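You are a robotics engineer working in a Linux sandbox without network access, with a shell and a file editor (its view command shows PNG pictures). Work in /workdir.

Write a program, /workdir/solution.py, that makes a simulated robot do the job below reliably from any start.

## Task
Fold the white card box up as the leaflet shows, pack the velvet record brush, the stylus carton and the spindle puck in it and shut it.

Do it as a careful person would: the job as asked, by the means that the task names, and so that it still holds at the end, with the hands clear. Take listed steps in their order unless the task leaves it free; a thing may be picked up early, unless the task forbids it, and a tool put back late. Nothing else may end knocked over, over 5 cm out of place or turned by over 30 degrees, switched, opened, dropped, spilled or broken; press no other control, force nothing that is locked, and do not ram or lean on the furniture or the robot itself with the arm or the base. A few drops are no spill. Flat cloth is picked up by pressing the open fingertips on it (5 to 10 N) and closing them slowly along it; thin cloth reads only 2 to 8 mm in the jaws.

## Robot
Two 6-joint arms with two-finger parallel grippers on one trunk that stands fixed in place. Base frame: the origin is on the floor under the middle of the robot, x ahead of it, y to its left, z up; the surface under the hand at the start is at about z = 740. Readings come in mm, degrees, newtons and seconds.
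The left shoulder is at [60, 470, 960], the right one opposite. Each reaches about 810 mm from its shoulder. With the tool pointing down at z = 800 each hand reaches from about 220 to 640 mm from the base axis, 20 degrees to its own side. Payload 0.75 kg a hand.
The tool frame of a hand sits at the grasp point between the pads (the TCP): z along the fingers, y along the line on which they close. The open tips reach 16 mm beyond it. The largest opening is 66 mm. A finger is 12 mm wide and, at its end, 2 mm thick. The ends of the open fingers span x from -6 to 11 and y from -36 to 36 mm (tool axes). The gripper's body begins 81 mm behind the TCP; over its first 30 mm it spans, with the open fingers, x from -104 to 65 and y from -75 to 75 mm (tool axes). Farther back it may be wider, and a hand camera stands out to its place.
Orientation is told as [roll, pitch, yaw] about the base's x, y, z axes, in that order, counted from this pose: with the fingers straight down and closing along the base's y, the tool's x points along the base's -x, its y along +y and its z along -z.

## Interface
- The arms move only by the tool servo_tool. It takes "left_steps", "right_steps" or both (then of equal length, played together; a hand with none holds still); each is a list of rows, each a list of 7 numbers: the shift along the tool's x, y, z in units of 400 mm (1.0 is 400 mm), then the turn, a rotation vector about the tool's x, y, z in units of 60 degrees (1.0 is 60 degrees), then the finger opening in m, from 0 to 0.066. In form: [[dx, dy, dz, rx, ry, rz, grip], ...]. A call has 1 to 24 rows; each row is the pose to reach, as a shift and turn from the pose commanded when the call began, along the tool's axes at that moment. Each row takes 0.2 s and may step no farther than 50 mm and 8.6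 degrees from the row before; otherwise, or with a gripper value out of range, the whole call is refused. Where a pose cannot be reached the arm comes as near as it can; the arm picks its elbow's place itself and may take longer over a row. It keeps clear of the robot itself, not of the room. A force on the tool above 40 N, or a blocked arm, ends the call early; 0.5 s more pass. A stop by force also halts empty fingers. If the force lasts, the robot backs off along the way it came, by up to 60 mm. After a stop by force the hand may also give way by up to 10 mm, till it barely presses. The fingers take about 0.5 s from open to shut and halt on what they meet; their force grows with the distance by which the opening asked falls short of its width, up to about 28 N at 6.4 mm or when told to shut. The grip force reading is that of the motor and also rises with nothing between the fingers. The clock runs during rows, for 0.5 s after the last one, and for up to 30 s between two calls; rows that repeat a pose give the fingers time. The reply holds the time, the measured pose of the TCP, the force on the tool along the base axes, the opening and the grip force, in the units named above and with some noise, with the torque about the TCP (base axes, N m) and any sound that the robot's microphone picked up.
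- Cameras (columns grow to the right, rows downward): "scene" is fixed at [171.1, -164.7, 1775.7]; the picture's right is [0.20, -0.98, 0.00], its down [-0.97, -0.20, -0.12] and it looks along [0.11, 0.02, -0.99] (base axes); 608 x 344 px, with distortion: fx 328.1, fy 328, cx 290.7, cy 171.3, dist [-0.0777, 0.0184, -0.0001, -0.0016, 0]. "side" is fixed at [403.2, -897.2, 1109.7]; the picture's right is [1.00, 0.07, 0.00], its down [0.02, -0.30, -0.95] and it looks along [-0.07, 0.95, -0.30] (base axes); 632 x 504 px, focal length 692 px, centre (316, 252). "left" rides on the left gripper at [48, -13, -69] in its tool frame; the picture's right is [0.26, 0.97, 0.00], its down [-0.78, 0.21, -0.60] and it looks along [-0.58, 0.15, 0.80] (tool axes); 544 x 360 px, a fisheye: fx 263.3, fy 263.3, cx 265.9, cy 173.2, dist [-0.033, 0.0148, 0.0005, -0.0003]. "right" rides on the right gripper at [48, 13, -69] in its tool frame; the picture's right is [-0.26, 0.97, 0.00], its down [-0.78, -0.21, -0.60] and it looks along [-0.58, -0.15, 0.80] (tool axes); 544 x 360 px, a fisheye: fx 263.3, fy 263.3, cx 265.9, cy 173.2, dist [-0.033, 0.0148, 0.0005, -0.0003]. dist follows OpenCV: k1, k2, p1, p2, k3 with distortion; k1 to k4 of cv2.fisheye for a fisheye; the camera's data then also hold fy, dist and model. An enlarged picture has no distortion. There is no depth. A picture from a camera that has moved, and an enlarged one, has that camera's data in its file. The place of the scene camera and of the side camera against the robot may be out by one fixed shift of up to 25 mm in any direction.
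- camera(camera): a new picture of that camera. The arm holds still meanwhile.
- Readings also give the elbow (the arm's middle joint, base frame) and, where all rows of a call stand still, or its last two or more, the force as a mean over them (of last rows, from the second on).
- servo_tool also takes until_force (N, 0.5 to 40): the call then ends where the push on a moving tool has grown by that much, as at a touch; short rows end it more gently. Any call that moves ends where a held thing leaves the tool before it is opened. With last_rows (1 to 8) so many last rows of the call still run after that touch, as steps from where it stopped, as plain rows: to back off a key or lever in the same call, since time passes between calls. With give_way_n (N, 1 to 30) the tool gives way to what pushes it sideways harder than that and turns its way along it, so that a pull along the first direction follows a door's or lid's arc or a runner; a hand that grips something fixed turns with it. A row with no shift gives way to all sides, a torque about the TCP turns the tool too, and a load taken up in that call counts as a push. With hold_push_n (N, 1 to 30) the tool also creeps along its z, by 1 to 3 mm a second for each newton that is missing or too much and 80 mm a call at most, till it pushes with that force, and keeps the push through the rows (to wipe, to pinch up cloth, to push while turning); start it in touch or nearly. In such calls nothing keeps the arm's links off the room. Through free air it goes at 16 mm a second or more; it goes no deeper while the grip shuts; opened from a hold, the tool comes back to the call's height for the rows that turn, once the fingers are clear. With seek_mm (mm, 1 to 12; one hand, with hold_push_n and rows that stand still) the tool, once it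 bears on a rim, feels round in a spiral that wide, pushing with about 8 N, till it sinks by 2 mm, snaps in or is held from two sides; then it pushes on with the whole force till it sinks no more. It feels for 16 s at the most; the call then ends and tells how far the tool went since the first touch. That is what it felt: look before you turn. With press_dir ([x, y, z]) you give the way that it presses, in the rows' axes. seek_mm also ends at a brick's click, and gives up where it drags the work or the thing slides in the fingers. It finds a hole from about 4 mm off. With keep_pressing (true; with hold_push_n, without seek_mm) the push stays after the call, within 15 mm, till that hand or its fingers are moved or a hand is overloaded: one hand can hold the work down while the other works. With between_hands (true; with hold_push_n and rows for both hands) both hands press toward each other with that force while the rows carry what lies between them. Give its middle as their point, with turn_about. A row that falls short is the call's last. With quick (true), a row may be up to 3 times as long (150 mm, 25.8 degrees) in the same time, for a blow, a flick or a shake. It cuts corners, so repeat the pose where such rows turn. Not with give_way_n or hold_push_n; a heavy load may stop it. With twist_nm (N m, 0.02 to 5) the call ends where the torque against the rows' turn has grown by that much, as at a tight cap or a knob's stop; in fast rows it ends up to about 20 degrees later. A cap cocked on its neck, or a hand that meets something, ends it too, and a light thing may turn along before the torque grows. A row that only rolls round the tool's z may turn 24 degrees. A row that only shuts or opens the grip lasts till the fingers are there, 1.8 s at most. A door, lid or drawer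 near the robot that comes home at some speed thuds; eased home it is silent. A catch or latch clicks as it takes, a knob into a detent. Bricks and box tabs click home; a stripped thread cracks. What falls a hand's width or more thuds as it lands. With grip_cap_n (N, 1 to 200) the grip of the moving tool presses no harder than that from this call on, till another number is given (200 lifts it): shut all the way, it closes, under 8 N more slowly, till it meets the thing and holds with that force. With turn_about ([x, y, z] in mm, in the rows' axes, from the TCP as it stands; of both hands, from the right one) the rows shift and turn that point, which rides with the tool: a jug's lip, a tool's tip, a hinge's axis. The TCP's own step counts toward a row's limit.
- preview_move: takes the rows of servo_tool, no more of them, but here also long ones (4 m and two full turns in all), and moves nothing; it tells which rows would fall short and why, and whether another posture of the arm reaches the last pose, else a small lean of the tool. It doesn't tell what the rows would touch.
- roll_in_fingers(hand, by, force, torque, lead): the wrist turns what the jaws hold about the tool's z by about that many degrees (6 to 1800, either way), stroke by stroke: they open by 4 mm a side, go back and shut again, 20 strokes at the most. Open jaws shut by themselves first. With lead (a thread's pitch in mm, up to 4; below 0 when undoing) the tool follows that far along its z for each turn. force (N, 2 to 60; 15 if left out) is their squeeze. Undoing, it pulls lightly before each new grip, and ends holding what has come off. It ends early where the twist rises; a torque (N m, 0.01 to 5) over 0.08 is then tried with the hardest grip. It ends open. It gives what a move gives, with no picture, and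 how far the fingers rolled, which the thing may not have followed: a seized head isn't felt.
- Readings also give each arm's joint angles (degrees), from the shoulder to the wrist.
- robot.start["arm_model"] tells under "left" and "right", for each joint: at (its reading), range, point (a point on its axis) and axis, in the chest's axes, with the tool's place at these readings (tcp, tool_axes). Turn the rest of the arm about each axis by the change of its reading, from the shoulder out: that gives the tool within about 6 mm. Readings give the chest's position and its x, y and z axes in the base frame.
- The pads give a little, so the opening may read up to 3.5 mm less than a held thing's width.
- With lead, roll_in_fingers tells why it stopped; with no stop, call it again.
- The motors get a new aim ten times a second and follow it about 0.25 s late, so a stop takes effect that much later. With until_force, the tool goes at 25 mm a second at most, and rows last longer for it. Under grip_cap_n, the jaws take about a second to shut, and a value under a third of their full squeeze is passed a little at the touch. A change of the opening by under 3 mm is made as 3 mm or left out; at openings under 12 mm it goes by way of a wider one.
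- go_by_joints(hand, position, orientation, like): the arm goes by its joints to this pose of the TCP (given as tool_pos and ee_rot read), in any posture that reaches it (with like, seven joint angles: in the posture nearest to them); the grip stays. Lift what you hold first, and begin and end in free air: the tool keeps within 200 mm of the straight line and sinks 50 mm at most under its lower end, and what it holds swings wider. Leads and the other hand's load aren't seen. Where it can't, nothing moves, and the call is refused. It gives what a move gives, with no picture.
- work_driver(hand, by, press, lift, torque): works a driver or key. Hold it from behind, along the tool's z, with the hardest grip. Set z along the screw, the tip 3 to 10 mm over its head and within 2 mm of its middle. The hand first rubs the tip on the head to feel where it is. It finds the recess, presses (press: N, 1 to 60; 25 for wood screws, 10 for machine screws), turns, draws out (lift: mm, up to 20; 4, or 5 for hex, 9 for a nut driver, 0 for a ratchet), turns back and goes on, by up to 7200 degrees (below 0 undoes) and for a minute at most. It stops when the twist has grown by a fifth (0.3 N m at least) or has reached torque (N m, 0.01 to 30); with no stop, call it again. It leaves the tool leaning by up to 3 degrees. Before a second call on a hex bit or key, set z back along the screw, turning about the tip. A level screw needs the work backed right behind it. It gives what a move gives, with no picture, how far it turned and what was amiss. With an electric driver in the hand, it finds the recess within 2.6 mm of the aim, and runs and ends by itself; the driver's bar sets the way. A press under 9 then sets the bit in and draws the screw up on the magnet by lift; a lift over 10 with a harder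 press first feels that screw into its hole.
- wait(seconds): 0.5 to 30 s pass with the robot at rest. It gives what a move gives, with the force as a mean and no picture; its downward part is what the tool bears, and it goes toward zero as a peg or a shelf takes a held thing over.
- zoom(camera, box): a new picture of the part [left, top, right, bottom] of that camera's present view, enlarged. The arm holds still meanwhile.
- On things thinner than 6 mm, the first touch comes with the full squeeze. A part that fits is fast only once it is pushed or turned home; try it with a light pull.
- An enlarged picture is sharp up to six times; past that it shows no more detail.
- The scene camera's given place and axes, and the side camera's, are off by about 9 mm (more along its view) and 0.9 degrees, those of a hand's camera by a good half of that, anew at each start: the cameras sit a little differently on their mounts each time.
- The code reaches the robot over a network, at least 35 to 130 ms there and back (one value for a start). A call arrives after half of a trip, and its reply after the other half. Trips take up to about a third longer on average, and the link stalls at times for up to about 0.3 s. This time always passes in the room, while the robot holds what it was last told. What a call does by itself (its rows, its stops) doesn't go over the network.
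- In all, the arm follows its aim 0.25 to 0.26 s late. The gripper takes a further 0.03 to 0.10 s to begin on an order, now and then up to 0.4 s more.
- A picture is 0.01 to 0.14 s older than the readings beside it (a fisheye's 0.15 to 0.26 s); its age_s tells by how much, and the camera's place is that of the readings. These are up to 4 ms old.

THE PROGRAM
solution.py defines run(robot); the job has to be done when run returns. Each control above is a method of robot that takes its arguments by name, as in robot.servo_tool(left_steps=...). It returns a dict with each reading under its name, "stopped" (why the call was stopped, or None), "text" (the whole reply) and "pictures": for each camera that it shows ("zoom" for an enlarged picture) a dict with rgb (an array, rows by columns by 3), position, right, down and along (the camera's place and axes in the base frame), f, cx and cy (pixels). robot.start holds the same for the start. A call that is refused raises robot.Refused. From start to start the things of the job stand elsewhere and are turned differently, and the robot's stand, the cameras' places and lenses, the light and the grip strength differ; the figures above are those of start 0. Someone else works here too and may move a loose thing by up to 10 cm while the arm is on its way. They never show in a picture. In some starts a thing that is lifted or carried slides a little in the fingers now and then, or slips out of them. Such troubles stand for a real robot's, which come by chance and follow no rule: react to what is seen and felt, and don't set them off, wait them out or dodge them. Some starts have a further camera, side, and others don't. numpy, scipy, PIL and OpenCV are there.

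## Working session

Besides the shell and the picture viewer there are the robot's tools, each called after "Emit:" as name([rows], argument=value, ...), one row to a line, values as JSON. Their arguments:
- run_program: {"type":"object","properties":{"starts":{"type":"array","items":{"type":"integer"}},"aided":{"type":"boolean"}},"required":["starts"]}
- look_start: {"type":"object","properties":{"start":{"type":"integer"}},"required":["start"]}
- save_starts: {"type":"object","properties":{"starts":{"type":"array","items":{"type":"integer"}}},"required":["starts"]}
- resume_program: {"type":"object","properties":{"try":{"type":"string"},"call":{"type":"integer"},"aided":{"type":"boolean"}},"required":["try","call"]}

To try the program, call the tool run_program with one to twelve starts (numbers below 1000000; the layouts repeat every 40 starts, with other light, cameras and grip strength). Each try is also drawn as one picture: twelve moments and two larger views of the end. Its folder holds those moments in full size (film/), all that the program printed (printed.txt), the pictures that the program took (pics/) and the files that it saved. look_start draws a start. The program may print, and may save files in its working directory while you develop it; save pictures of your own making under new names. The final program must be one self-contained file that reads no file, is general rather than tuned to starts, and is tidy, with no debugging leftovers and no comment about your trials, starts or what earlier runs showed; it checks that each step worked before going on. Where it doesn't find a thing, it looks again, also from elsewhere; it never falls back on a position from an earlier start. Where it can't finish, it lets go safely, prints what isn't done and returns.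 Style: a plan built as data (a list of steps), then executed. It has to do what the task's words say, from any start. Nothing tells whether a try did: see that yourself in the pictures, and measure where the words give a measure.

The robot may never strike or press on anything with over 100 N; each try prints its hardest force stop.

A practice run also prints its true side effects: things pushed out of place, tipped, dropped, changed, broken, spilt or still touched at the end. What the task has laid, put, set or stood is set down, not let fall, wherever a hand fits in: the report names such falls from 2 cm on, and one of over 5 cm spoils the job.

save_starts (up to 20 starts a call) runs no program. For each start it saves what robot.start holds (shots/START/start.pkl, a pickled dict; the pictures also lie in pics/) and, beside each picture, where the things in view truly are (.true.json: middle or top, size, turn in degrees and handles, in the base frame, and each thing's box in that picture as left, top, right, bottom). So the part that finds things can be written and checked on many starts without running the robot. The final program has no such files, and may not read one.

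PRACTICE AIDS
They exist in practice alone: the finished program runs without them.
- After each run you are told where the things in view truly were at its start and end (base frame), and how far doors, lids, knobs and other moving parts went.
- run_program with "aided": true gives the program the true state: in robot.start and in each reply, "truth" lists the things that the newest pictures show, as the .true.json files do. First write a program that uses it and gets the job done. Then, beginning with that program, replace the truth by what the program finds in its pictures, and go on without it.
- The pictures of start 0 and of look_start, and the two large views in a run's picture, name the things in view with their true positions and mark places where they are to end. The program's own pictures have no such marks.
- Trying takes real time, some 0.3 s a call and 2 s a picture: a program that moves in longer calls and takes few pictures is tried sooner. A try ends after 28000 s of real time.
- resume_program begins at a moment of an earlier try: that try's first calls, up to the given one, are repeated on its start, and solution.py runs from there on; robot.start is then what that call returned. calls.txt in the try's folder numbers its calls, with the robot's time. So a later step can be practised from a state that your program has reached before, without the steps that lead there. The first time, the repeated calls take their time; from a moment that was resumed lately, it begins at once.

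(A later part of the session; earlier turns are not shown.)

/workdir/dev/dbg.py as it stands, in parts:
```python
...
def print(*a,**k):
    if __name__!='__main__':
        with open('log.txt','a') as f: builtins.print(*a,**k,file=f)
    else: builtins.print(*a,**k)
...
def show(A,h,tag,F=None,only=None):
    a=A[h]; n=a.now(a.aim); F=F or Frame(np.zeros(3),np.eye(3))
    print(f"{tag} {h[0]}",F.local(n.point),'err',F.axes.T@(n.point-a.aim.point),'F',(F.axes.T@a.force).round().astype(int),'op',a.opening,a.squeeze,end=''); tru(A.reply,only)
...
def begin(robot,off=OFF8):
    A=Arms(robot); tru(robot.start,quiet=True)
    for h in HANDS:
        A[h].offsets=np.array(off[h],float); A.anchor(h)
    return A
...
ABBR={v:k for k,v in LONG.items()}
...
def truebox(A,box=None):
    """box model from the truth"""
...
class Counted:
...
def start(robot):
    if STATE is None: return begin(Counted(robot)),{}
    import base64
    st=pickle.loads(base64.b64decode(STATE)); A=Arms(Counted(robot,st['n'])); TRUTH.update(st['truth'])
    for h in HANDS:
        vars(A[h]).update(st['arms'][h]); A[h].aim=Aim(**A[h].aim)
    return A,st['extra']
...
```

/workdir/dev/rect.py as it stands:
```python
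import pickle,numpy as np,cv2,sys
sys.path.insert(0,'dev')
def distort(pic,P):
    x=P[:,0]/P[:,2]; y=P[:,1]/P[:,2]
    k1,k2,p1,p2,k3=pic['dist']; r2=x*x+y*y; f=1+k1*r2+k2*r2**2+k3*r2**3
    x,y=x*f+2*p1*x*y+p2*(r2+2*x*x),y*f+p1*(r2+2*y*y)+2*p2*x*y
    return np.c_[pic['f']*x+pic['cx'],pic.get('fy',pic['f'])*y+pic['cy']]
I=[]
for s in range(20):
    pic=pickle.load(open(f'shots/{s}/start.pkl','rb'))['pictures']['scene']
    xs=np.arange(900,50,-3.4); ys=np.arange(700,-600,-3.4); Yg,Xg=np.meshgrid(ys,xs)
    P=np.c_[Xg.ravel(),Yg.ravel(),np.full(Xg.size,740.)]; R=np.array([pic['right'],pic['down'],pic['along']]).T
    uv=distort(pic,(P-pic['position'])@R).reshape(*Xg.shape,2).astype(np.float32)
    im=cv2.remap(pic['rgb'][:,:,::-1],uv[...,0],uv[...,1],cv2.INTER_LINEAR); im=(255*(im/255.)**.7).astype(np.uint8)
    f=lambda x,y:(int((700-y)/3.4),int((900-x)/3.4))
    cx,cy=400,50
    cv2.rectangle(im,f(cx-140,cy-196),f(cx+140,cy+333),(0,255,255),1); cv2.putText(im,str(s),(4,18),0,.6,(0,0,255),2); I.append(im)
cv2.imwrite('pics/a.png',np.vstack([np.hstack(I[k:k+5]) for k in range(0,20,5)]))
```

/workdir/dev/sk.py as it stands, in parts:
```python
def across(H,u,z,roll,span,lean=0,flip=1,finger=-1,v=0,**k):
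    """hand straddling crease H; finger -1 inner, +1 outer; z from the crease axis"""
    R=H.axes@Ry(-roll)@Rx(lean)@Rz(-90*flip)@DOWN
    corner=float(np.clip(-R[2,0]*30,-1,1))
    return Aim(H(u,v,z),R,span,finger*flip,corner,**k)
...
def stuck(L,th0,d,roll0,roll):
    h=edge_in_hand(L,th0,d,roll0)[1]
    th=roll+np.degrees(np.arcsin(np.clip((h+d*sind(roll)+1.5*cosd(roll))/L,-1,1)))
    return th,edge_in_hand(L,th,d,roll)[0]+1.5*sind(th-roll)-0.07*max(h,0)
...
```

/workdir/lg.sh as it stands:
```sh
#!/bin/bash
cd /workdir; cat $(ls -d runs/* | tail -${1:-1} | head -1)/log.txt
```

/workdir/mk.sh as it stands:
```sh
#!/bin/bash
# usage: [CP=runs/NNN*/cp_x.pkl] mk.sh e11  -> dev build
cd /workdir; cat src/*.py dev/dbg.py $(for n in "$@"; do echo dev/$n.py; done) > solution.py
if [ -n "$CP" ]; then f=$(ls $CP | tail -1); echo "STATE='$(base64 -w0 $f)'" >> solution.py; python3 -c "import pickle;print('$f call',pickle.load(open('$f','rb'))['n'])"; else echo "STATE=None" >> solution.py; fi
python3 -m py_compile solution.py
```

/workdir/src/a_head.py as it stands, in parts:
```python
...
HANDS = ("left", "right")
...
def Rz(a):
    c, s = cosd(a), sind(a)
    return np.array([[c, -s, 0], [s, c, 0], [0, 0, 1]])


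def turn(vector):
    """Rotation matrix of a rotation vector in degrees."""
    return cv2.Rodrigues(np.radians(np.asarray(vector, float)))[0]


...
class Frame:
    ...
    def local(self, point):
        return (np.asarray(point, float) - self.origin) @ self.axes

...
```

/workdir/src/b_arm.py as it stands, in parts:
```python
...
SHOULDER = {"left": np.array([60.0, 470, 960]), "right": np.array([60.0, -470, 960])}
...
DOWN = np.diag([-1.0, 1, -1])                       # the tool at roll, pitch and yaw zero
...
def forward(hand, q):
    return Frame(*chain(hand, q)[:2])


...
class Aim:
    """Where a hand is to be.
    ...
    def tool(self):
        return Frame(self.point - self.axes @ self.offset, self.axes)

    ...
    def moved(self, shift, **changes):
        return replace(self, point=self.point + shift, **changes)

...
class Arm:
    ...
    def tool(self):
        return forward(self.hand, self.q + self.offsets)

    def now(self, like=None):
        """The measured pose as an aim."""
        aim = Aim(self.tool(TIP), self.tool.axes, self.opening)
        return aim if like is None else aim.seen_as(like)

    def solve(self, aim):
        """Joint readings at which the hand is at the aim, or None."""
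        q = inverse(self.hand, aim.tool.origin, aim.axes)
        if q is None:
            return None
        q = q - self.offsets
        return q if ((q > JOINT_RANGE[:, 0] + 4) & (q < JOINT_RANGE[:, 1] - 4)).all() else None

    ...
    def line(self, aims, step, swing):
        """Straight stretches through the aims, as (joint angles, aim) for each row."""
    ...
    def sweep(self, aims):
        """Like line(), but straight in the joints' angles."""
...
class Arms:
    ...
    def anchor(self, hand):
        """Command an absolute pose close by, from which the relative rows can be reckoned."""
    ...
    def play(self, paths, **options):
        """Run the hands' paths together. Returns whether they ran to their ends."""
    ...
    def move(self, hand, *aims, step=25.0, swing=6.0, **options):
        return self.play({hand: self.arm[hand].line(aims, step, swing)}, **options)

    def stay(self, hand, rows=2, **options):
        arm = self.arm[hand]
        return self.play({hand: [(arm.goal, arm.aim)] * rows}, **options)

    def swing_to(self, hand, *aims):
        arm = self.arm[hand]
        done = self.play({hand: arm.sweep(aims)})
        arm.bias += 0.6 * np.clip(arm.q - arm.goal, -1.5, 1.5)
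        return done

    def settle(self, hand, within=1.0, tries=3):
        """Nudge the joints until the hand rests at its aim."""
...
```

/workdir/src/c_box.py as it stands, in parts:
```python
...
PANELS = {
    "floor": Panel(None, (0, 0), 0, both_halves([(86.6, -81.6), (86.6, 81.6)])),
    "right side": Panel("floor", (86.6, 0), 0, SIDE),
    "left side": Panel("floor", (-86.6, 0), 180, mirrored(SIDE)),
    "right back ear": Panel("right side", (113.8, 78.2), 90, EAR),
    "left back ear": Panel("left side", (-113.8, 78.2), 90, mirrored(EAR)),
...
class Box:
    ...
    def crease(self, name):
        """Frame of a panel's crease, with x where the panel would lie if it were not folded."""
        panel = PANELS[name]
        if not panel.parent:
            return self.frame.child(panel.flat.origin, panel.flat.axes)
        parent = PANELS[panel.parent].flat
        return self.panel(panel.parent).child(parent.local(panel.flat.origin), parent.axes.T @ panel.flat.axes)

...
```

View /workdir/pics/a.png

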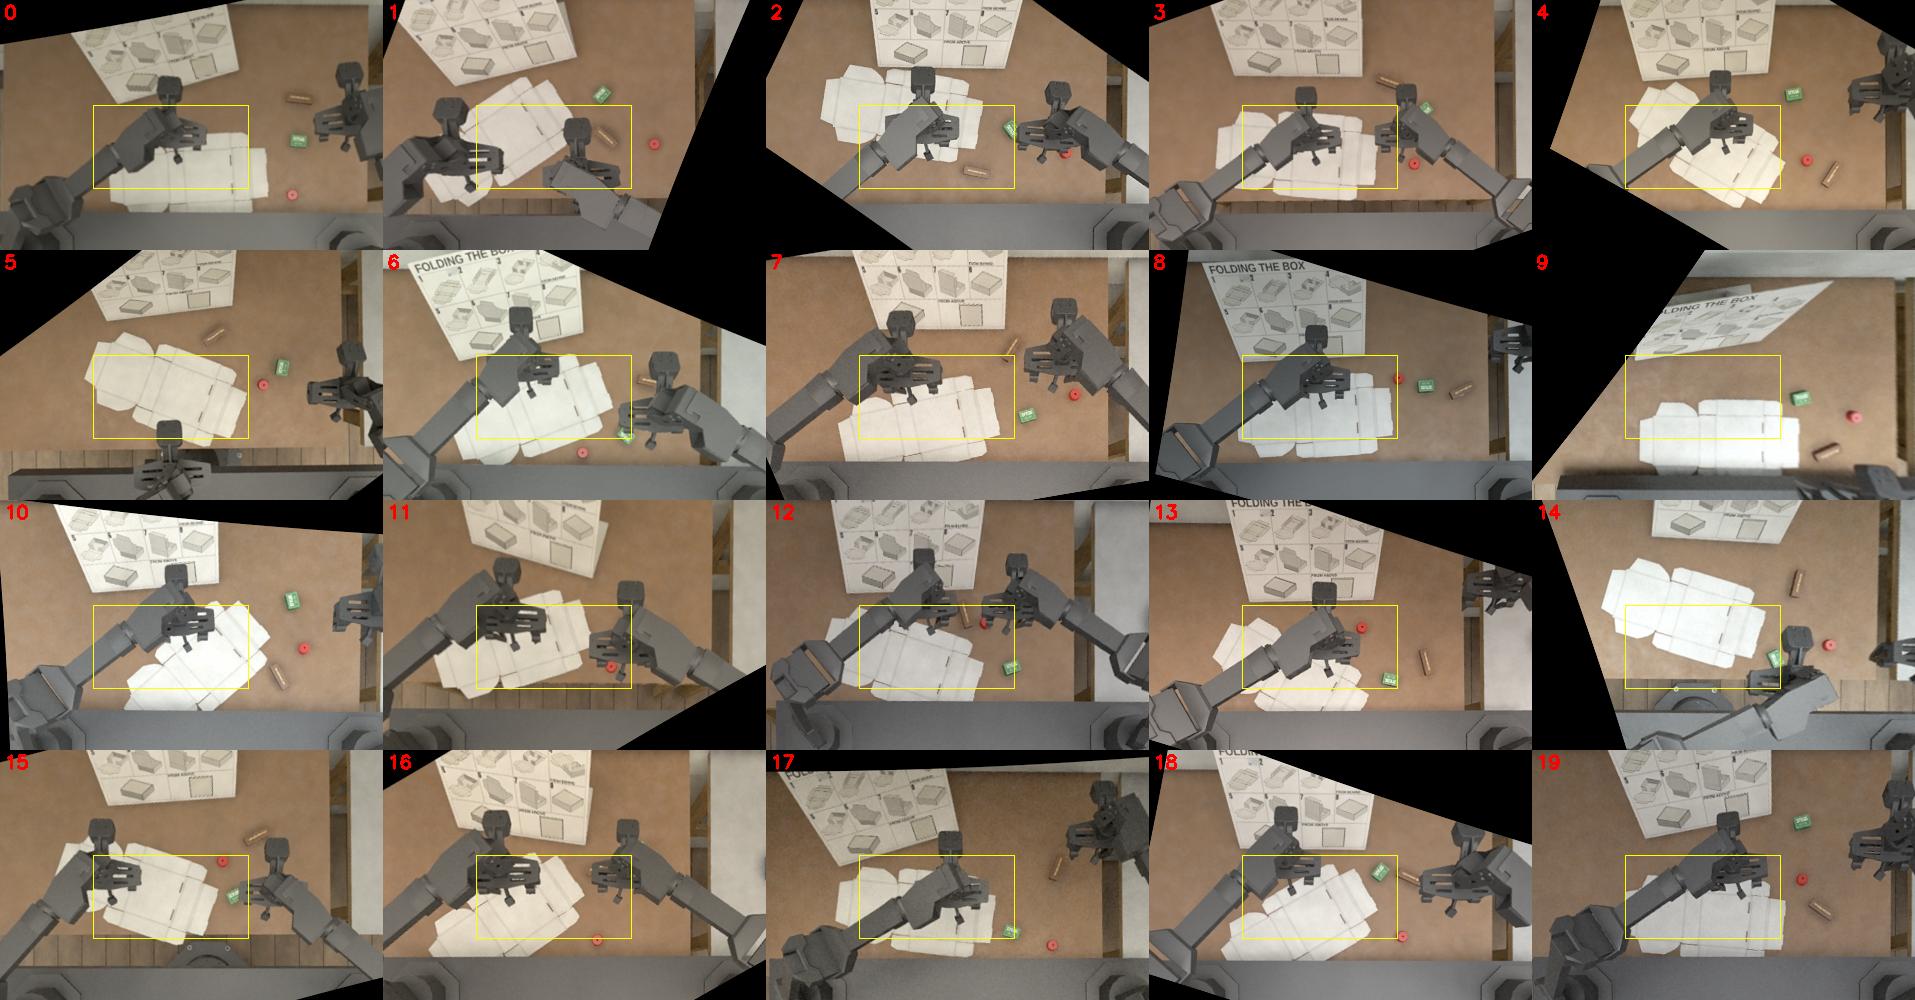

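```bash
cd /workdir
cat > dev/e15.py <<'EOF'
def test(A,h,box,name,press,cap,bias,r0=-2.5,roll=12,**k):
    truebox(A,box); H=box.crease(name); a=A[h]; L=PANELS[name].length; P=H.axes@[-bias,0,-press]; d=min(66-L-4.5,40); N=[ABBR[name]]
    G=lambda *x,**kk: across(H,*x,**k,**kk); print('--',name,press,cap,bias,r0)
    A.move(h,G(-d,7,r0,66),step=20); A.settle(h)
    A.move(h,G(-d,1.5,r0,66),G(-d,1.5,r0,66,push=(0,0,-press)),step=3); show(A,h,'press',H)
    u,_,z=H.local(a.now(a.aim).point); w=L-u
    A.move(h,G(u,z,r0,w,grip=w-8,push=P),grip_cap_n=cap); A.stay(h,3); show(A,h,'closed',H,N)
    for r in (4,roll):
        th,w=stuck(L,0,-u,r0,r); A.move(h,G(u,z,r,w,grip=w-8,push=P),swing=3); show(A,h,f'rolled {th:.0f} w {w:.0f}',H,N)
    A.move(h,G(u,z,r,66,push=P),G(u,z,r,66),G(u,z+6,0,66),grip_cap_n=200)
def run(robot):
    A,_=start(robot); box=truebox(A)
    A.swing_to('left',across(box.crease('right wing'),-8,95,0,66)); A.robot.camera(camera='left')
    for p in [(16,9.5,0),(16,9.5,4),(22,14,0),(22,14,4),(22,14,4,-4),(22,20,4),(16,14,4)]:
        test(A,'left',box,'right wing',*p)
EOF
CP='runs/023*/cp_dragged.pkl' ./mk.sh sk e15
```

```text
runs/023_start8/cp_dragged.pkl call 8
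```

Emit:
resume_program(try="023_start8", call=8, aided=true)

```text
start 8: the program ran to its end; ended at 94 s after 69 calls; force stops 0; side effects: none; picture: runs/025_start8/film.png
truly, at the start (base frame, mm): white card box middle [343.0, 69.0, 741.0], turned 3.0 degrees; velvet record brush middle [423.0, -366.0, 750.0], turned -64.0 degrees; white card box inside top [342.0, 71.0, 743.0], turned 3.0 degrees; stylus carton middle [437.0, -241.0, 749.0], turned 93.0 degrees; spindle puck middle [465.0, -150.0, 748.0], turned 19.0 degrees; white card box back wall middle [336.0, 177.0, 741.0], turned to -0.0 degrees (shut 90.0, open 0.0); white card box left side middle [230.0, 62.0, 741.0], turned to -0.0 degrees (shut 90.0, open 0.0); white card box right side middle [456.0, 76.0, 741.0], turned to -0.0 degrees (shut 90.0, open 0.0); white card box front wall middle [349.0, -39.0, 741.0], turned to -0.0 degrees (shut 90.0, open 0.0); white card box left back ear middle [223.0, 170.0, 741.0], turned to 0.0 degrees (shut 90.0, open 0.0); white card box right back ear middle [449.0, 183.0, 741.0], turned to 0.0 degrees (shut 90.0, open 0.0); white card box wall top middle [351.0, -69.0, 741.0], turned to -0.0 degrees (shut 90.0, open 0.0); white card box left front ear middle [236.0, -45.0, 741.0], turned to -0.0 degrees (shut 90.0, open 0.0); white card box right front ear middle [462.0, -32.0, 741.0], turned to -0.0 degrees (shut 90.0, open 0.0); white card box inner wall middle [352.0, -98.0, 741.0], turned to -0.0 degrees (shut 90.0, open 0.0); white card box lid middle [330.0, 280.0, 741.0], turned to 0.0 degrees (shut 90.0, open 0.0)
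truly, at the end (base frame, mm): white card box middle [357.0, 59.0, 742.0], turned 6.0 degrees; velvet record brush middle [423.0, -366.0, 750.0], turned -64.0 degrees; white card box inside top [357.0, 61.0, 743.0], turned 6.0 degrees; stylus carton middle [437.0, -241.0, 749.0], turned 93.0 degrees; spindle puck middle [465.0, -150.0, 748.0], turned 19.0 degrees; white card box right lid wing middle [437.0, 283.0, 745.0], turned to 8.5 degrees (shut 90.0, open 0.0); white card box lid middle [336.0, 270.0, 741.0], turned to 0.0 degrees (shut 90.0, open 0.0); white card box right back ear middle [459.0, 178.0, 742.0], turned to 0.0 degrees (shut 90.0, open 0.0); white card box lid flap middle [326.0, 367.0, 742.0], turned to 0.1 degrees (shut 90.0, open 0.0); white card box back wall middle [346.0, 167.0, 742.0], turned to -0.0 degrees (shut 90.0, open 0.0); white card box left lid wing middle [234.0, 263.0, 742.0], turned to 0.0 degrees (shut 90.0, open 0.0); box leaflet middle [631.0, 179.0, 873.0], turned -87.0 degrees; white card box right side middle [470.0, 71.0, 742.0], turned to 0.0 degrees (shut 90.0, open 0.0); white card box left back ear middle [234.0, 155.0, 742.0], turned to 0.0 degrees (shut 90.0, open 0.0); white card box left side middle [245.0, 48.0, 742.0], turned to 0.0 degrees (shut 90.0, open 0.0); white card box right front ear middle [481.0, -36.0, 742.0], turned to 0.0 degrees (shut 90.0, open 0.0)
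truly, parts that move: white card box back wall turns from 90 (shut) to 0 (open) degrees: -0 at the start, -0.1 to -0 on the way, -0 at the end; white card box left side turns from 90 (shut) to 0 (open) degrees: -0 at the start, -0 to -0 on the way, 0 at the end; white card box right side turns from 90 (shut) to 0 (open) degrees: -0 at the start, -0 to -0 on the way, 0 at the end; white card box front wall turns from 90 (shut) to 0 (open) degrees: -0 at the start, -0 to -0 on the way, 0 at the end; white card box left back ear turns from 90 (shut) to 0 (open) degrees: 0 at the start, 0 to 0 on the way, 0 at the end; white card box right back ear turns from 90 (shut) to 0 (open) degrees: 0 at the start, 0 to 0 on the way, 0 at the end; white card box wall top turns from 90 (shut) to 0 (open) degrees: -0 at the start, -0 to -0 on the way, 0 at the end; white card box left front ear turns from 90 (shut) to 0 (open) degrees: -0 at the start, -0 to -0 on the way, 0 at the end
```

```bash
cd /workdir && ./lg.sh | cut -c1-150
```

```text
-- right wing 16 9.5 0 -2.5
press l [-12.8   0.1   1.8] err [3.4 0.1 0.3] F [ 4 -2 21] op 65.3 0.0 | 
closed l [-13.1   0.2   1.8] err [-0.3  0.2 -0. ] F [ 6 -5 16] op 58.1 7.6 | RW=0.2
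rolled 8 w 58 l [-12.7   0.1   2. ] err [0.1 0.1 0.2] F [ 8 -4  9] op 57.8 7.8 | RW=9.0
rolled 19 w 57 l [-12.8   0.4   2.1] err [0.  0.4 0.4] F [ 4 -1 10] op 57.1 7.7 | RW=19.4
-- right wing 16 9.5 4 -2.5
press l [-14.7   0.6   1.8] err [1.5 0.6 0.3] F [ 2 -2 26] op 65.3 0.0 | 
closed l [-14.1   0.4   2. ] err [0.7 0.4 0.3] F [12 -3 19] op 61.7 7.5 | RW=3.1
rolled 9 w 60 l [-14.2   0.6   2. ] err [0.6 0.6 0.3] F [11 -3 10] op 59.4 6.9 | RW=11.8
rolled 19 w 59 l [-14.    0.8   2.1] err [0.8 0.8 0.4] F [ 9 -2  9] op 58.4 7.5 | RW=23.0
-- right wing 22 14 0 -2.5
press l [-14.4   0.3   1.8] err [1.8 0.3 0.3] F [ 2 -2 30] op 65.0 0.1 | 
closed l [-13.6   0.4   1.9] err [0.8 0.4 0.1] F [ 6 -2 16] op 59.4 12.1 | box=(370, 64, 742, 4, 0) RW=5.4
rolled 9 w 59 l [-13.6   0.7   1.7] err [ 0.8  0.7 -0. ] F [ 8 -4 14] op 58.7 14.1 | RW=14.2
rolled 19 w 59 l [-11.9   0.9   2.2] err [2.5 0.9 0.4] F [ 8 -2  9] op 54.5 6.0 | box=(369, 64, 742, 5, 0) RW=21.1
-- right wing 22 14 4 -2.5
press l [-14.3  -0.3   1.5] err [ 1.9 -0.3  0. ] F [ 8 -4 29] op 65.7 0.6 | 
closed l [-13.1  -0.4   1.7] err [ 1.2 -0.4  0.2] F [ 8 -2 26] op 58.7 14.3 | RW=6.4
rolled 9 w 59 l [-13.4  -0.2   1.8] err [ 0.9 -0.2  0.3] F [13 -5 14] op 58.1 13.1 | RW=15.4
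rolled 19 w 59 l [-12.3  -0.1   1.8] err [ 2.  -0.1  0.3] F [11 -4 13] op 55.8 11.2 | RW=25.8
-- right wing 22 14 4 -4
press l [-13.7  -0.6   3.2] err [ 2.5 -0.6  1.7] F [-1 -1 31] op 64.4 0.1 | 
closed l [-7.2  0.6  2.3] err [ 6.5  0.6 -0.9] F [14 -3 10] op 53.5 5.5 | RW=7.2
rolled 10 w 59 l [-10.6   1.1   1.9] err [ 3.1  1.1 -1.3] F [13 -4 11] op 51.5 0.2 | box=(364, 63, 742, 5, 0) RW=15.1
rolled 21 w 58 l [-10.6   1.2   2.1] err [ 3.1  1.2 -1.1] F [12 -3 11] op 51.5 0.0 | RW=21.7
-- right wing 22 20 4 -2.5
press l [-15.1   1.3   1.7] err [1.1 1.3 0.2] F [ 0  0 28] op 66.0 0.1 | 
closed l [-14.2   1.2   1.7] err [1.  1.2 0. ] F [ 6  0 22] op 59.4 16.5 | box=(361, 62, 742, 6, 0) RW=7.8
rolled 9 w 60 l [-13.1   1.4   2. ] err [2.  1.4 0.3] F [11 -2 12] op 57.8 12.1 | RW=16.9
rolled 19 w 60 l [-13.    1.3   2. ] err [2.1 1.3 0.3] F [10 -3 12] op 56.8 9.4 | RW=27.7
-- right wing 16 14 4 -2.5
press l [-13.7  -0.4   1.7] err [ 2.5 -0.4  0.2] F [ 1  1 25] op 66.0 0.0 | 
closed l [-13.5  -0.4   1.8] err [ 0.2 -0.4  0.1] F [ 5 -1 23] op 58.7 14.7 | RW=8.1
rolled 8 w 59 l [-11.6  -0.3   1.9] err [ 2.1 -0.3  0.2] F [10 -3 12] op 55.4 10.2 | box=(360, 60, 742, 6, 0) RW=17.2
rolled 19 w 58 l [-11.4  -0.    2. ] err [ 2.4 -0.   0.3] F [ 7 -2 14] op 54.5 8.4 | RW=27.2
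```

```bash
cd /workdir && cat > dev/e15.py <<'EOF'
def test(A,h,box,name,press,cap,bias,r0=-2.5,roll=28,**k):
    truebox(A,box); H=box.crease(name); a=A[h]; L=PANELS[name].length; P=H.axes@[-bias,0,0]; d=min(66-L-4.5,40); N=[ABBR[name]]
    G=lambda *x,**kk: across(H,*x,**k,**kk); print('--',name,press,cap,bias,r0)
    HP=lambda: dict(hold_push_n=press,press_dir=(forward(h,a.sent).axes.T@-Z).tolist())
    A.move(h,G(-d,7,r0,66),step=20); A.settle(h)
    A.move(h,G(-d,1.5,r0,66),step=3); show(A,h,'touch',H)
    A.stay(h,6,**HP()); show(A,h,'press',H); print(A.reply['text'][-600:] if bias==0 else '')
    A.stay(h,3); show(A,h,'plain',H)
    A.stay(h,6,**HP()); show(A,h,'press',H)
    u,_,z=H.local(a.now(a.aim).point); w=L-u
    A.move(h,G(u,z,r0,66),G(u,z,r0,66),*[G(u,z,r0,w,grip=w-8,push=P)]*4,grip_cap_n=cap,**HP()); show(A,h,'closed',H,N)
    for r in (6,16,roll):
        th,w=stuck(L,0,-u,r0,r); A.move(h,G(u,z,r,w,grip=w-8,push=P),swing=2,**HP()); show(A,h,f'rolled {th:.0f} w {w:.0f}',H,N)
    A.move(h,G(u,z,r,66,push=P),G(u,z,r,66),G(u,z+16,0,66),grip_cap_n=200); show(A,h,'up',H,N); A.anchor(h)
def run(robot):
    A,_=start(robot); box=truebox(A)
    A.swing_to('left',across(box.crease('right wing'),-8,95,0,66)); A.robot.camera(camera='left')
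    test(A,'left',box,'right wing',14,9.5,0)
    A.swing_to('left',across(box.crease('right wing'),-8,95,0,66))
    A.swing_to('left',across(box.crease('flap'),-8,95,0,66)); A.robot.camera(camera='left')
    test(A,'left',box,'flap',18,12,3)
EOF
CP='runs/023*/cp_dragged.pkl' ./mk.sh sk e15
```

```text
runs/023_start8/cp_dragged.pkl call 8
```

Emit:
resume_program(try="023_start8", call=8, aided=true)

```text
start 8: the program ran to its end; ended at 59 s after 34 calls; force stops 1, the hardest at 45 N; side effects: none; picture: runs/026_start8/film.png
truly, at the start (base frame, mm): white card box middle [343.0, 69.0, 741.0], turned 3.0 degrees; velvet record brush middle [423.0, -366.0, 750.0], turned -64.0 degrees; white card box inside top [342.0, 71.0, 743.0], turned 3.0 degrees; stylus carton middle [437.0, -241.0, 749.0], turned 93.0 degrees; spindle puck middle [465.0, -150.0, 748.0], turned 19.0 degrees; white card box back wall middle [336.0, 177.0, 741.0], turned to -0.0 degrees (shut 90.0, open 0.0); white card box left side middle [230.0, 62.0, 741.0], turned to -0.0 degrees (shut 90.0, open 0.0); white card box right side middle [456.0, 76.0, 741.0], turned to -0.0 degrees (shut 90.0, open 0.0); white card box front wall middle [349.0, -39.0, 741.0], turned to -0.0 degrees (shut 90.0, open 0.0); white card box left back ear middle [223.0, 170.0, 741.0], turned to 0.0 degrees (shut 90.0, open 0.0); white card box right back ear middle [449.0, 183.0, 741.0], turned to 0.0 degrees (shut 90.0, open 0.0); white card box wall top middle [351.0, -69.0, 741.0], turned to -0.0 degrees (shut 90.0, open 0.0); white card box left front ear middle [236.0, -45.0, 741.0], turned to -0.0 degrees (shut 90.0, open 0.0); white card box right front ear middle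 [462.0, -32.0, 741.0], turned to -0.0 degrees (shut 90.0, open 0.0); white card box inner wall middle [352.0, -98.0, 741.0], turned to -0.0 degrees (shut 90.0, open 0.0); white card box lid middle [330.0, 280.0, 741.0], turned to 0.0 degrees (shut 90.0, open 0.0)
truly, at the end (base frame, mm): white card box middle [381.0, 59.0, 742.0], turned 5.0 degrees; velvet record brush middle [423.0, -366.0, 750.0], turned -64.0 degrees; white card box inside top [380.0, 61.0, 743.0], turned 5.0 degrees; stylus carton middle [437.0, -241.0, 749.0], turned 93.0 degrees; spindle puck middle [465.0, -150.0, 748.0], turned 19.0 degrees; white card box lid flap middle [355.0, 367.0, 747.0], turned to 13.8 degrees (shut 90.0, open 0.0); white card box lid middle [363.0, 269.0, 741.0], turned to 0.0 degrees (shut 90.0, open 0.0); white card box right lid wing middle [465.0, 281.0, 742.0], turned to 0.7 degrees (shut 90.0, open 0.0); white card box left lid wing middle [261.0, 264.0, 742.0], turned to 0.1 degrees (shut 90.0, open 0.0); white card box back wall middle [372.0, 167.0, 742.0], turned to -0.0 degrees (shut 90.0, open 0.0); white card box right back ear middle [484.0, 175.0, 742.0], turned to 0.0 degrees (shut 90.0, open 0.0); white card box left back ear middle [259.0, 157.0, 742.0], turned to 0.0 degrees (shut 90.0, open 0.0); white card box right side middle [493.0, 68.0, 742.0], turned to 0.0 degrees (shut 90.0, open 0.0); box leaflet middle [631.0, 179.0, 873.0], turned -87.0 degrees; white card box left side middle [268.0, 50.0, 742.0], turned to 0.0 degrees (shut 90.0, open 0.0); white card box inner wall middle [394.0, -108.0, 741.0], turned to -0.0 degrees (shut 90.0, open 0.0)
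truly, parts that move: white card box back wall turns from 90 (shut) to 0 (open) degrees: -0 at the start, -0.1 to -0 on the way, -0 at the end; white card box left side turns from 90 (shut) to 0 (open) degrees: -0 at the start, -0 to -0 on the way, 0 at the end; white card box right side turns from 90 (shut) to 0 (open) degrees: -0 at the start, -0 to -0 on the way, 0 at the end; white card box front wall turns from 90 (shut) to 0 (open) degrees: -0 at the start, -0 to -0 on the way, 0 at the end; white card box left back ear turns from 90 (shut) to 0 (open) degrees: 0 at the start, 0 to 0 on the way, 0 at the end; white card box right back ear turns from 90 (shut) to 0 (open) degrees: 0 at the start, 0 to 0 on the way, 0 at the end; white card box wall top turns from 90 (shut) to 0 (open) degrees: -0 at the start, -0 to -0 on the way, 0 at the end; white card box left front ear turns from 90 (shut) to 0 (open) degrees: -0 at the start, -0 to -0 on the way, 0 at the end
```

```bash
cd /workdir && ./lg.sh | cut -c1-250
```

```text
-- right wing 14 9.5 0 -2.5
touch l [-12.1  -0.8   2.4] err [ 4.1 -0.8  0.9] F [-3  0  4] op 66.0 0.1 | 
press l [-11.2  -1.    1.7] err [ 5.  -1.   0.2] F [-5  1 18] op 66.0 0.1 | 

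left_joint angles: [24.4, 36.6, 0.0, 97.5, -1.7, 47.3, -60.8]
left_elbow: [265.8, 376.1, 1165.0]
right_tool_pos: [415.6, -366.5, 1031.0]
right_ee_rot: [-0.5, 1.3, 0.0]
right_wrist_force: [-2.0, -1.4, 0.3]
right_mean force: [-2.57, -0.56, 0.05]
right_torque: [-0.01, -0.07, -0.01]
right_opening: 66.0
right_finger_force: 0.0
right_joint angles: [16.2, 3.2, 0.0, 91.7, -0.1, 86.5, 16.2]
right_elbow: [132.9, -449.1, 1256.0]
left joints allow a turn about the tool's z of: [110.0, -230.0]
chest position: [-0.6, -0.3, 960.0]
chest axes: [[1.0, 0.0, 0.0004], [0.0, 1.0, 0.0001], [-0.0004, -0.0001, 1.0]]
plain l [-11.2  -1.    1.8] err [ 5.  -1.   0.3] F [-4  2 16] op 66.0 0.0 | 
press l [-11.2  -1.    1.8] err [ 5.  -1.   0.3] F [-4  2 19] op 66.0 0.4 | 
closed l [-8.  -1.4  1.8] err [ 3.2 -1.4 -0. ] F [ 3 -1  5] op 56.1 6.7 | box=(374, 64, 742, 4, 0) RW=0.3
rolled 11 w 56 l [-0.7 -3.9  1.8] err [10.5 -3.9 -0. ] F [-2  1 20] op 49.8 2.7 | box=(379, 62, 742, 4, 0) RW=0.7
rolled 23 w 55 l [ 1.9 -4.6  2.3] err [13.1 -4.6  0.5] F [-3  0 18] op 46.9 0.7 | box=(382, 61, 742, 4, 0) RW=0.7
rolled 38 w 54 l [ 4.7 -5.9  2.3] err [15.9 -5.9  0.5] F [-5  3 17] op 45.9 0.0 | box=(385, 60, 742, 4, 0) RW=0.7
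up l [-6.6 -2.3  2.1] err [  4.6  -2.3 -15.7] F [-5  3  7] op 65.3 0.0 | box=(380, 63, 742, 5, 0) RW=0.7
-- flap 18 12 3 -2.5
touch l [-17.3  -0.1   1.9] err [-0.4 -0.1  0.4] F [2 0 6] op 65.7 0.5 | 
press l [-17.4  -0.7   1.6] err [-0.5 -0.7  0.1] F [ 1  2 15] op 66.0 0.9 | 

plain l [-17.3  -0.6   1.7] err [-0.4 -0.6  0.2] F [ 2  3 12] op 65.7 0.4 | 
press l [-17.5  -0.7   1.6] err [-0.6 -0.7  0.1] F [ 2  5 20] op 66.0 0.7 | 
closed l [-15.5  -2.8   1.5] err [ 2.  -2.8 -0.1] F [ 9  6 18] op 56.8 8.4 | box=(380, 61, 742, 5, 0) FL=0.0
rolled 12 w 62 l [-17.3  -3.8   1.6] err [ 0.2 -3.8 -0. ] F [11 13 27] op 56.1 5.9 | box=(381, 59, 742, 5, 0) FL=10.4
rolled 26 w 61 l [-17.3  -3.7   1.9] err [ 0.3 -3.7  0.3] F [ 9 11 25] op 55.1 3.1 | FL=23.3
rolled 42 w 58 l [-17.   -3.4   2.3] err [ 0.5 -3.4  0.6] F [ 8  8 23] op 53.5 8.1 | FL=39.0
STOPPED stopped in row 2 (left hand): the force on the tool passed its limit at 45 N (the readings are from after the stop); the commanded pose is now the measured one
up l [11.1 -3.6 17.9] err [0. 0. 0.] F [ 1  1 10] op 64.4 0.1 | box=(381, 58, 742, 5, 0) FL=13.8
```

```bash
cd /workdir
cat > dev/e16.py <<'EOF'
def run(robot):
    A=begin(Counted(robot),{h:np.zeros(6) for h in HANDS}); rng=np.random.default_rng(1); D=[]
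    def log():
        D.append({h:dict(q=A[h].q.copy(),sent=A[h].sent.copy(),goal=A[h].goal.copy(),way=A[h].way.copy(),F=A[h].force,T=np.array(A.reply[h+'_torque'])) for h in HANDS})
    for k in range(16):
        aims={}
        for h,s in zip(HANDS,(1,-1)):
            while True:
                p=np.array([rng.uniform(300,470),s*rng.uniform(170,340),rng.uniform(850,930)]); R=turn([*rng.uniform(-28,28,2),0])@Rz(rng.uniform(-80,80))@DOWN
                if k%3==0: p[1]=s*rng.uniform(0,60) if (k//3)%2==(s>0) else s*380
                a=Aim(p,R,66); q=A[h].solve(a)
                if q is not None and q[4]>20 and np.linalg.norm(a.tool(0,0,-200)-SHOULDER[h])<585: break
            aims[h]=a
        A.play({h:A[h].sweep([aims[h]]) for h in HANDS}); log()
        for d in ([0,0,-20],[0,0,-6],rng.normal(0,4,3),rng.normal(0,10,3)):
            try: A.play({h:A[h].line([A[h].aim.moved(np.array(d,float))],20,6) for h in HANDS}); log()
            except Trouble: pass
    pickle.dump(D,open('data.pkl','wb'))
EOF
./mk.sh e16
```

```text
(no output)
```

Emit:
run_program(starts=[8,3,5], aided=true)

```text
start 8: the program ran to its end; ended at 159 s after 94 calls; force stops 0; side effects: none; picture: runs/027_start8/film.png
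truly, at the start (base frame, mm): white card box middle [343.0, 69.0, 741.0], turned 3.0 degrees; velvet record brush middle [423.0, -366.0, 750.0], turned -64.0 degrees; white card box inside top [342.0, 71.0, 743.0], turned 3.0 degrees; stylus carton middle [437.0, -241.0, 749.0], turned 93.0 degrees; spindle puck middle [465.0, -150.0, 748.0], turned 19.0 degrees; white card box back wall middle [336.0, 177.0, 741.0], turned to -0.0 degrees (shut 90.0, open 0.0); white card box left side middle [230.0, 62.0, 741.0], turned to -0.0 degrees (shut 90.0, open 0.0); white card box right side middle [456.0, 76.0, 741.0], turned to -0.0 degrees (shut 90.0, open 0.0); white card box front wall middle [349.0, -39.0, 741.0], turned to -0.0 degrees (shut 90.0, open 0.0); white card box left back ear middle [223.0, 170.0, 741.0], turned to 0.0 degrees (shut 90.0, open 0.0); white card box right back ear middle [449.0, 183.0, 741.0], turned to 0.0 degrees (shut 90.0, open 0.0); white card box wall top middle [351.0, -69.0, 741.0], turned to -0.0 degrees (shut 90.0, open 0.0); white card box left front ear middle [236.0, -45.0, 741.0], turned to -0.0 degrees (shut 90.0, open 0.0); white card box right front ear middle [462.0, -32.0, 741.0], turned to -0.0 degrees (shut 90.0, open 0.0); white card box inner wall middle [352.0, -98.0, 741.0], turned to -0.0 degrees (shut 90.0, open 0.0); white card box lid middle [330.0, 280.0, 741.0], turned to 0.0 degrees (shut 90.0, open 0.0)
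truly, at the end (base frame, mm): white card box middle [343.0, 69.0, 741.0], turned 3.0 degrees; velvet record brush middle [423.0, -366.0, 750.0], turned -64.0 degrees; white card box inside top [342.0, 71.0, 743.0], turned 3.0 degrees; stylus carton middle [437.0, -241.0, 749.0], turned 93.0 degrees; spindle puck middle [465.0, -150.0, 748.0], turned 19.0 degrees; white card box front wall middle [349.0, -39.0, 741.0], turned to -0.0 degrees (shut 90.0, open 0.0); white card box left side middle [230.0, 62.0, 741.0], turned to -0.0 degrees (shut 90.0, open 0.0); white card box left front ear middle [236.0, -45.0, 741.0], turned to -0.0 degrees (shut 90.0, open 0.0); white card box wall top middle [351.0, -69.0, 741.0], turned to -0.0 degrees (shut 90.0, open 0.0); white card box inner wall middle [352.0, -98.0, 741.0], turned to -0.0 degrees (shut 90.0, open 0.0); white card box back wall middle [336.0, 177.0, 741.0], turned to -0.0 degrees (shut 90.0, open 0.0); white card box right side middle [456.0, 76.0, 741.0], turned to -0.0 degrees (shut 90.0, open 0.0); white card box right front ear middle [462.0, -32.0, 741.0], turned to -0.0 degrees (shut 90.0, open 0.0); white card box left back ear middle [223.0, 170.0, 741.0], turned to 0.0 degrees (shut 90.0, open 0.0); white card box right back ear middle [449.0, 183.0, 741.0], turned to 0.0 degrees (shut 90.0, open 0.0); white card box lid middle [330.0, 280.0, 741.0], turned to 0.0 degrees (shut 90.0, open 0.0)
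truly, parts that move: white card box back wall turns from 90 (shut) to 0 (open) degrees: -0 at the start, -0 to -0 on the way, -0 at the end; white card box left side turns from 90 (shut) to 0 (open) degrees: -0 at the start, -0 to -0 on the way, -0 at the end; white card box right side turns from 90 (shut) to 0 (open) degrees: -0 at the start, -0 to -0 on the way, -0 at the end; white card box front wall turns from 90 (shut) to 0 (open) degrees: -0 at the start, -0 to -0 on the way, -0 at the end; white card box left back ear turns from 90 (shut) to 0 (open) degrees: 0 at the start, 0 to 0 on the way, 0 at the end; white card box right back ear turns from 90 (shut) to 0 (open) degrees: 0 at the start, 0 to 0 on the way, 0 at the end; white card box wall top turns from 90 (shut) to 0 (open) degrees: -0 at the start, -0 to -0 on the way, -0 at the end; white card box left front ear turns from 90 (shut) to 0 (open) degrees: -0 at the start, -0 to -0 on the way, -0 at the end

start 3: the program ran to its end; ended at 162 s after 93 calls; force stops 0; side effects: none; picture: runs/027_start3/film.png
truly, at the start (base frame, mm): white card box middle [373.0, 128.0, 741.0], turned -5.0 degrees; velvet record brush middle [611.0, -111.0, 750.0], turned 70.0 degrees; white card box inside top [373.0, 130.0, 743.0], turned -5.0 degrees; stylus carton middle [514.0, -223.0, 749.0], turned 130.0 degrees; spindle puck middle [343.0, -191.0, 748.0], turned -122.0 degrees; white card box left side middle [260.0, 138.0, 741.0], turned to -0.0 degrees (shut 90.0, open 0.0); white card box front wall middle [363.0, 20.0, 741.0], turned to -0.0 degrees (shut 90.0, open 0.0); white card box left front ear middle [251.0, 31.0, 741.0], turned to -0.0 degrees (shut 90.0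, open 0.0); white card box wall top middle [361.0, -9.0, 741.0], turned to -0.0 degrees (shut 90.0, open 0.0); white card box inner wall middle [358.0, -39.0, 741.0], turned to -0.0 degrees (shut 90.0, open 0.0); white card box back wall middle [382.0, 236.0, 741.0], turned to -0.0 degrees (shut 90.0, open 0.0); white card box right side middle [486.0, 118.0, 741.0], turned to -0.0 degrees (shut 90.0, open 0.0); white card box left back ear middle [269.0, 245.0, 741.0], turned to 0.0 degrees (shut 90.0, open 0.0); white card box right front ear middle [476.0, 11.0, 741.0], turned to -0.0 degrees (shut 90.0, open 0.0); white card box right back ear middle [495.0, 226.0, 741.0], turned to 0.0 degrees (shut 90.0, open 0.0); white card box lid middle [391.0, 339.0, 741.0], turned to 0.0 degrees (shut 90.0, open 0.0)
truly, at the end (base frame, mm): white card box middle [373.0, 128.0, 741.0], turned -5.0 degrees; velvet record brush middle [611.0, -111.0, 750.0], turned 70.0 degrees; white card box inside top [373.0, 130.0, 743.0], turned -5.0 degrees; stylus carton middle [514.0, -223.0, 749.0], turned 130.0 degrees; spindle puck middle [343.0, -191.0, 748.0], turned -122.0 degrees; white card box front wall middle [363.0, 20.0, 741.0], turned to -0.0 degrees (shut 90.0, open 0.0); white card box left front ear middle [251.0, 31.0, 741.0], turned to -0.0 degrees (shut 90.0, open 0.0); white card box wall top middle [361.0, -9.0, 741.0], turned to -0.0 degrees (shut 90.0, open 0.0); white card box inner wall middle [358.0, -39.0, 741.0], turned to -0.0 degrees (shut 90.0, open 0.0); white card box left side middle [260.0, 138.0, 741.0], turned to -0.0 degrees (shut 90.0, open 0.0); white card box right front ear middle [476.0, 11.0, 741.0], turned to -0.0 degrees (shut 90.0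, open 0.0); white card box right side middle [486.0, 118.0, 741.0], turned to -0.0 degrees (shut 90.0, open 0.0); white card box left back ear middle [269.0, 245.0, 741.0], turned to 0.0 degrees (shut 90.0, open 0.0); white card box back wall middle [382.0, 236.0, 741.0], turned to -0.0 degrees (shut 90.0, open 0.0); white card box right back ear middle [495.0, 226.0, 741.0], turned to 0.0 degrees (shut 90.0, open 0.0); white card box lid middle [391.0, 339.0, 741.0], turned to 0.0 degrees (shut 90.0, open 0.0)
truly, parts that move: white card box left side turns from 90 (shut) to 0 (open) degrees: -0 at the start, -0 to -0 on the way, -0 at the end; white card box front wall turns from 90 (shut) to 0 (open) degrees: -0 at the start, -0 to -0 on the way, -0 at the end; white card box left front ear turns from 90 (shut) to 0 (open) degrees: -0 at the start, -0 to -0 on the way, -0 at the end; white card box wall top turns from 90 (shut) to 0 (open) degrees: -0 at the start, -0 to -0 on the way, -0 at the end; white card box inner wall turns from 90 (shut) to 0 (open) degrees: -0 at the start, -0 to -0 on the way, -0 at the end; white card box back wall turns from 90 (shut) to 0 (open) degrees: -0 at the start, -0 to -0 on the way, -0 at the end; white card box right side turns from 90 (shut) to 0 (open) degrees: -0 at the start, -0 to -0 on the way, -0 at the end; white card box left back ear turns from 90 (shut) to 0 (open) degrees: 0 at the start, 0 to 0 on the way, 0 at the end

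start 5: the program ran to its end; ended at 160 s after 93 calls; force stops 0; side effects: none; picture: runs/027_start5/film.png
truly, at the start (base frame, mm): white card box middle [405.0, 69.0, 741.0], turned -21.0 degrees; velvet record brush middle [603.0, -36.0, 750.0], turned 124.0 degrees; white card box inside top [405.0, 70.0, 743.0], turned -21.0 degrees; stylus carton middle [493.0, -256.0, 749.0], turned -10.0 degrees; spindle puck middle [437.0, -193.0, 748.0], turned -76.0 degrees; white card box left side middle [299.0, 110.0, 741.0], turned to -0.0 degrees (shut 90.0, open 0.0); white card box left front ear middle [260.0, 10.0, 741.0], turned to -0.0 degrees (shut 90.0, open 0.0); white card box right front ear middle [470.0, -73.0, 741.0], turned to -0.0 degrees (shut 90.0, open 0.0); white card box inner wall middle [343.0, -87.0, 741.0], turned to -0.0 degrees (shut 90.0, open 0.0); white card box wall top middle [354.0, -60.0, 741.0], turned to -0.0 degrees (shut 90.0, open 0.0); white card box front wall middle [365.0, -32.0, 741.0], turned to -0.0 degrees (shut 90.0, open 0.0); white card box left back ear middle [339.0, 210.0, 741.0], turned to 0.0 degrees (shut 90.0, open 0.0); white card box back wall middle [444.0, 169.0, 741.0], turned to -0.0 degrees (shut 90.0, open 0.0); white card box right side middle [510.0, 27.0, 741.0], turned to -0.0 degrees (shut 90.0, open 0.0); white card box left lid wing middle [388.0, 306.0, 741.0], turned to 0.0 degrees (shut 90.0, open 0.0); white card box right back ear middle [549.0, 127.0, 741.0], turned to 0.0 degrees (shut 90.0, open 0.0)
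truly, at the end (base frame, mm): white card box middle [405.0, 69.0, 741.0], turned -21.0 degrees; velvet record brush middle [603.0, -36.0, 750.0], turned 124.0 degrees; white card box inside top [405.0, 70.0, 743.0], turned -21.0 degrees; stylus carton middle [493.0, -256.0, 749.0], turned -10.0 degrees; spindle puck middle [437.0, -193.0, 748.0], turned -76.0 degrees; white card box left front ear middle [260.0, 10.0, 741.0], turned to -0.0 degrees (shut 90.0, open 0.0); white card box left side middle [299.0, 110.0, 741.0], turned to -0.0 degrees (shut 90.0, open 0.0); white card box front wall middle [365.0, -32.0, 741.0], turned to -0.0 degrees (shut 90.0, open 0.0); white card box wall top middle [354.0, -60.0, 741.0], turned to -0.0 degrees (shut 90.0, open 0.0); white card box inner wall middle [343.0, -87.0, 741.0], turned to -0.0 degrees (shut 90.0, open 0.0); white card box left back ear middle [339.0, 210.0, 741.0], turned to 0.0 degrees (shut 90.0, open 0.0); white card box right front ear middle [470.0, -73.0, 741.0], turned to -0.0 degrees (shut 90.0, open 0.0); white card box back wall middle [444.0, 169.0, 741.0], turned to -0.0 degrees (shut 90.0, open 0.0); white card box right side middle [510.0, 27.0, 741.0], turned to -0.0 degrees (shut 90.0, open 0.0); white card box right back ear middle [549.0, 127.0, 741.0], turned to 0.0 degrees (shut 90.0, open 0.0); white card box left lid wing middle [388.0, 306.0, 741.0], turned to 0.0 degrees (shut 90.0, open 0.0)
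truly, parts that move: white card box left side turns from 90 (shut) to 0 (open) degrees: -0 at the start, -0 to -0 on the way, -0 at the end; white card box left front ear turns from 90 (shut) to 0 (open) degrees: -0 at the start, -0 to -0 on the way, -0 at the end; white card box right front ear turns from 90 (shut) to 0 (open) degrees: -0 at the start, -0 to -0 on the way, -0 at the end; white card box inner wall turns from 90 (shut) to 0 (open) degrees: -0 at the start, -0 to -0 on the way, -0 at the end; white card box wall top turns from 90 (shut) to 0 (open) degrees: -0 at the start, -0 to -0 on the way, -0 at the end; white card box front wall turns from 90 (shut) to 0 (open) degrees: -0 at the start, -0 to -0 on the way, -0 at the end; white card box left back ear turns from 90 (shut) to 0 (open) degrees: 0 at the start, 0 to 0 on the way, 0 at the end; white card box back wall turns from 90 (shut) to 0 (open) degrees: -0 at the start, -0 to -0 on the way, -0 at the end
```

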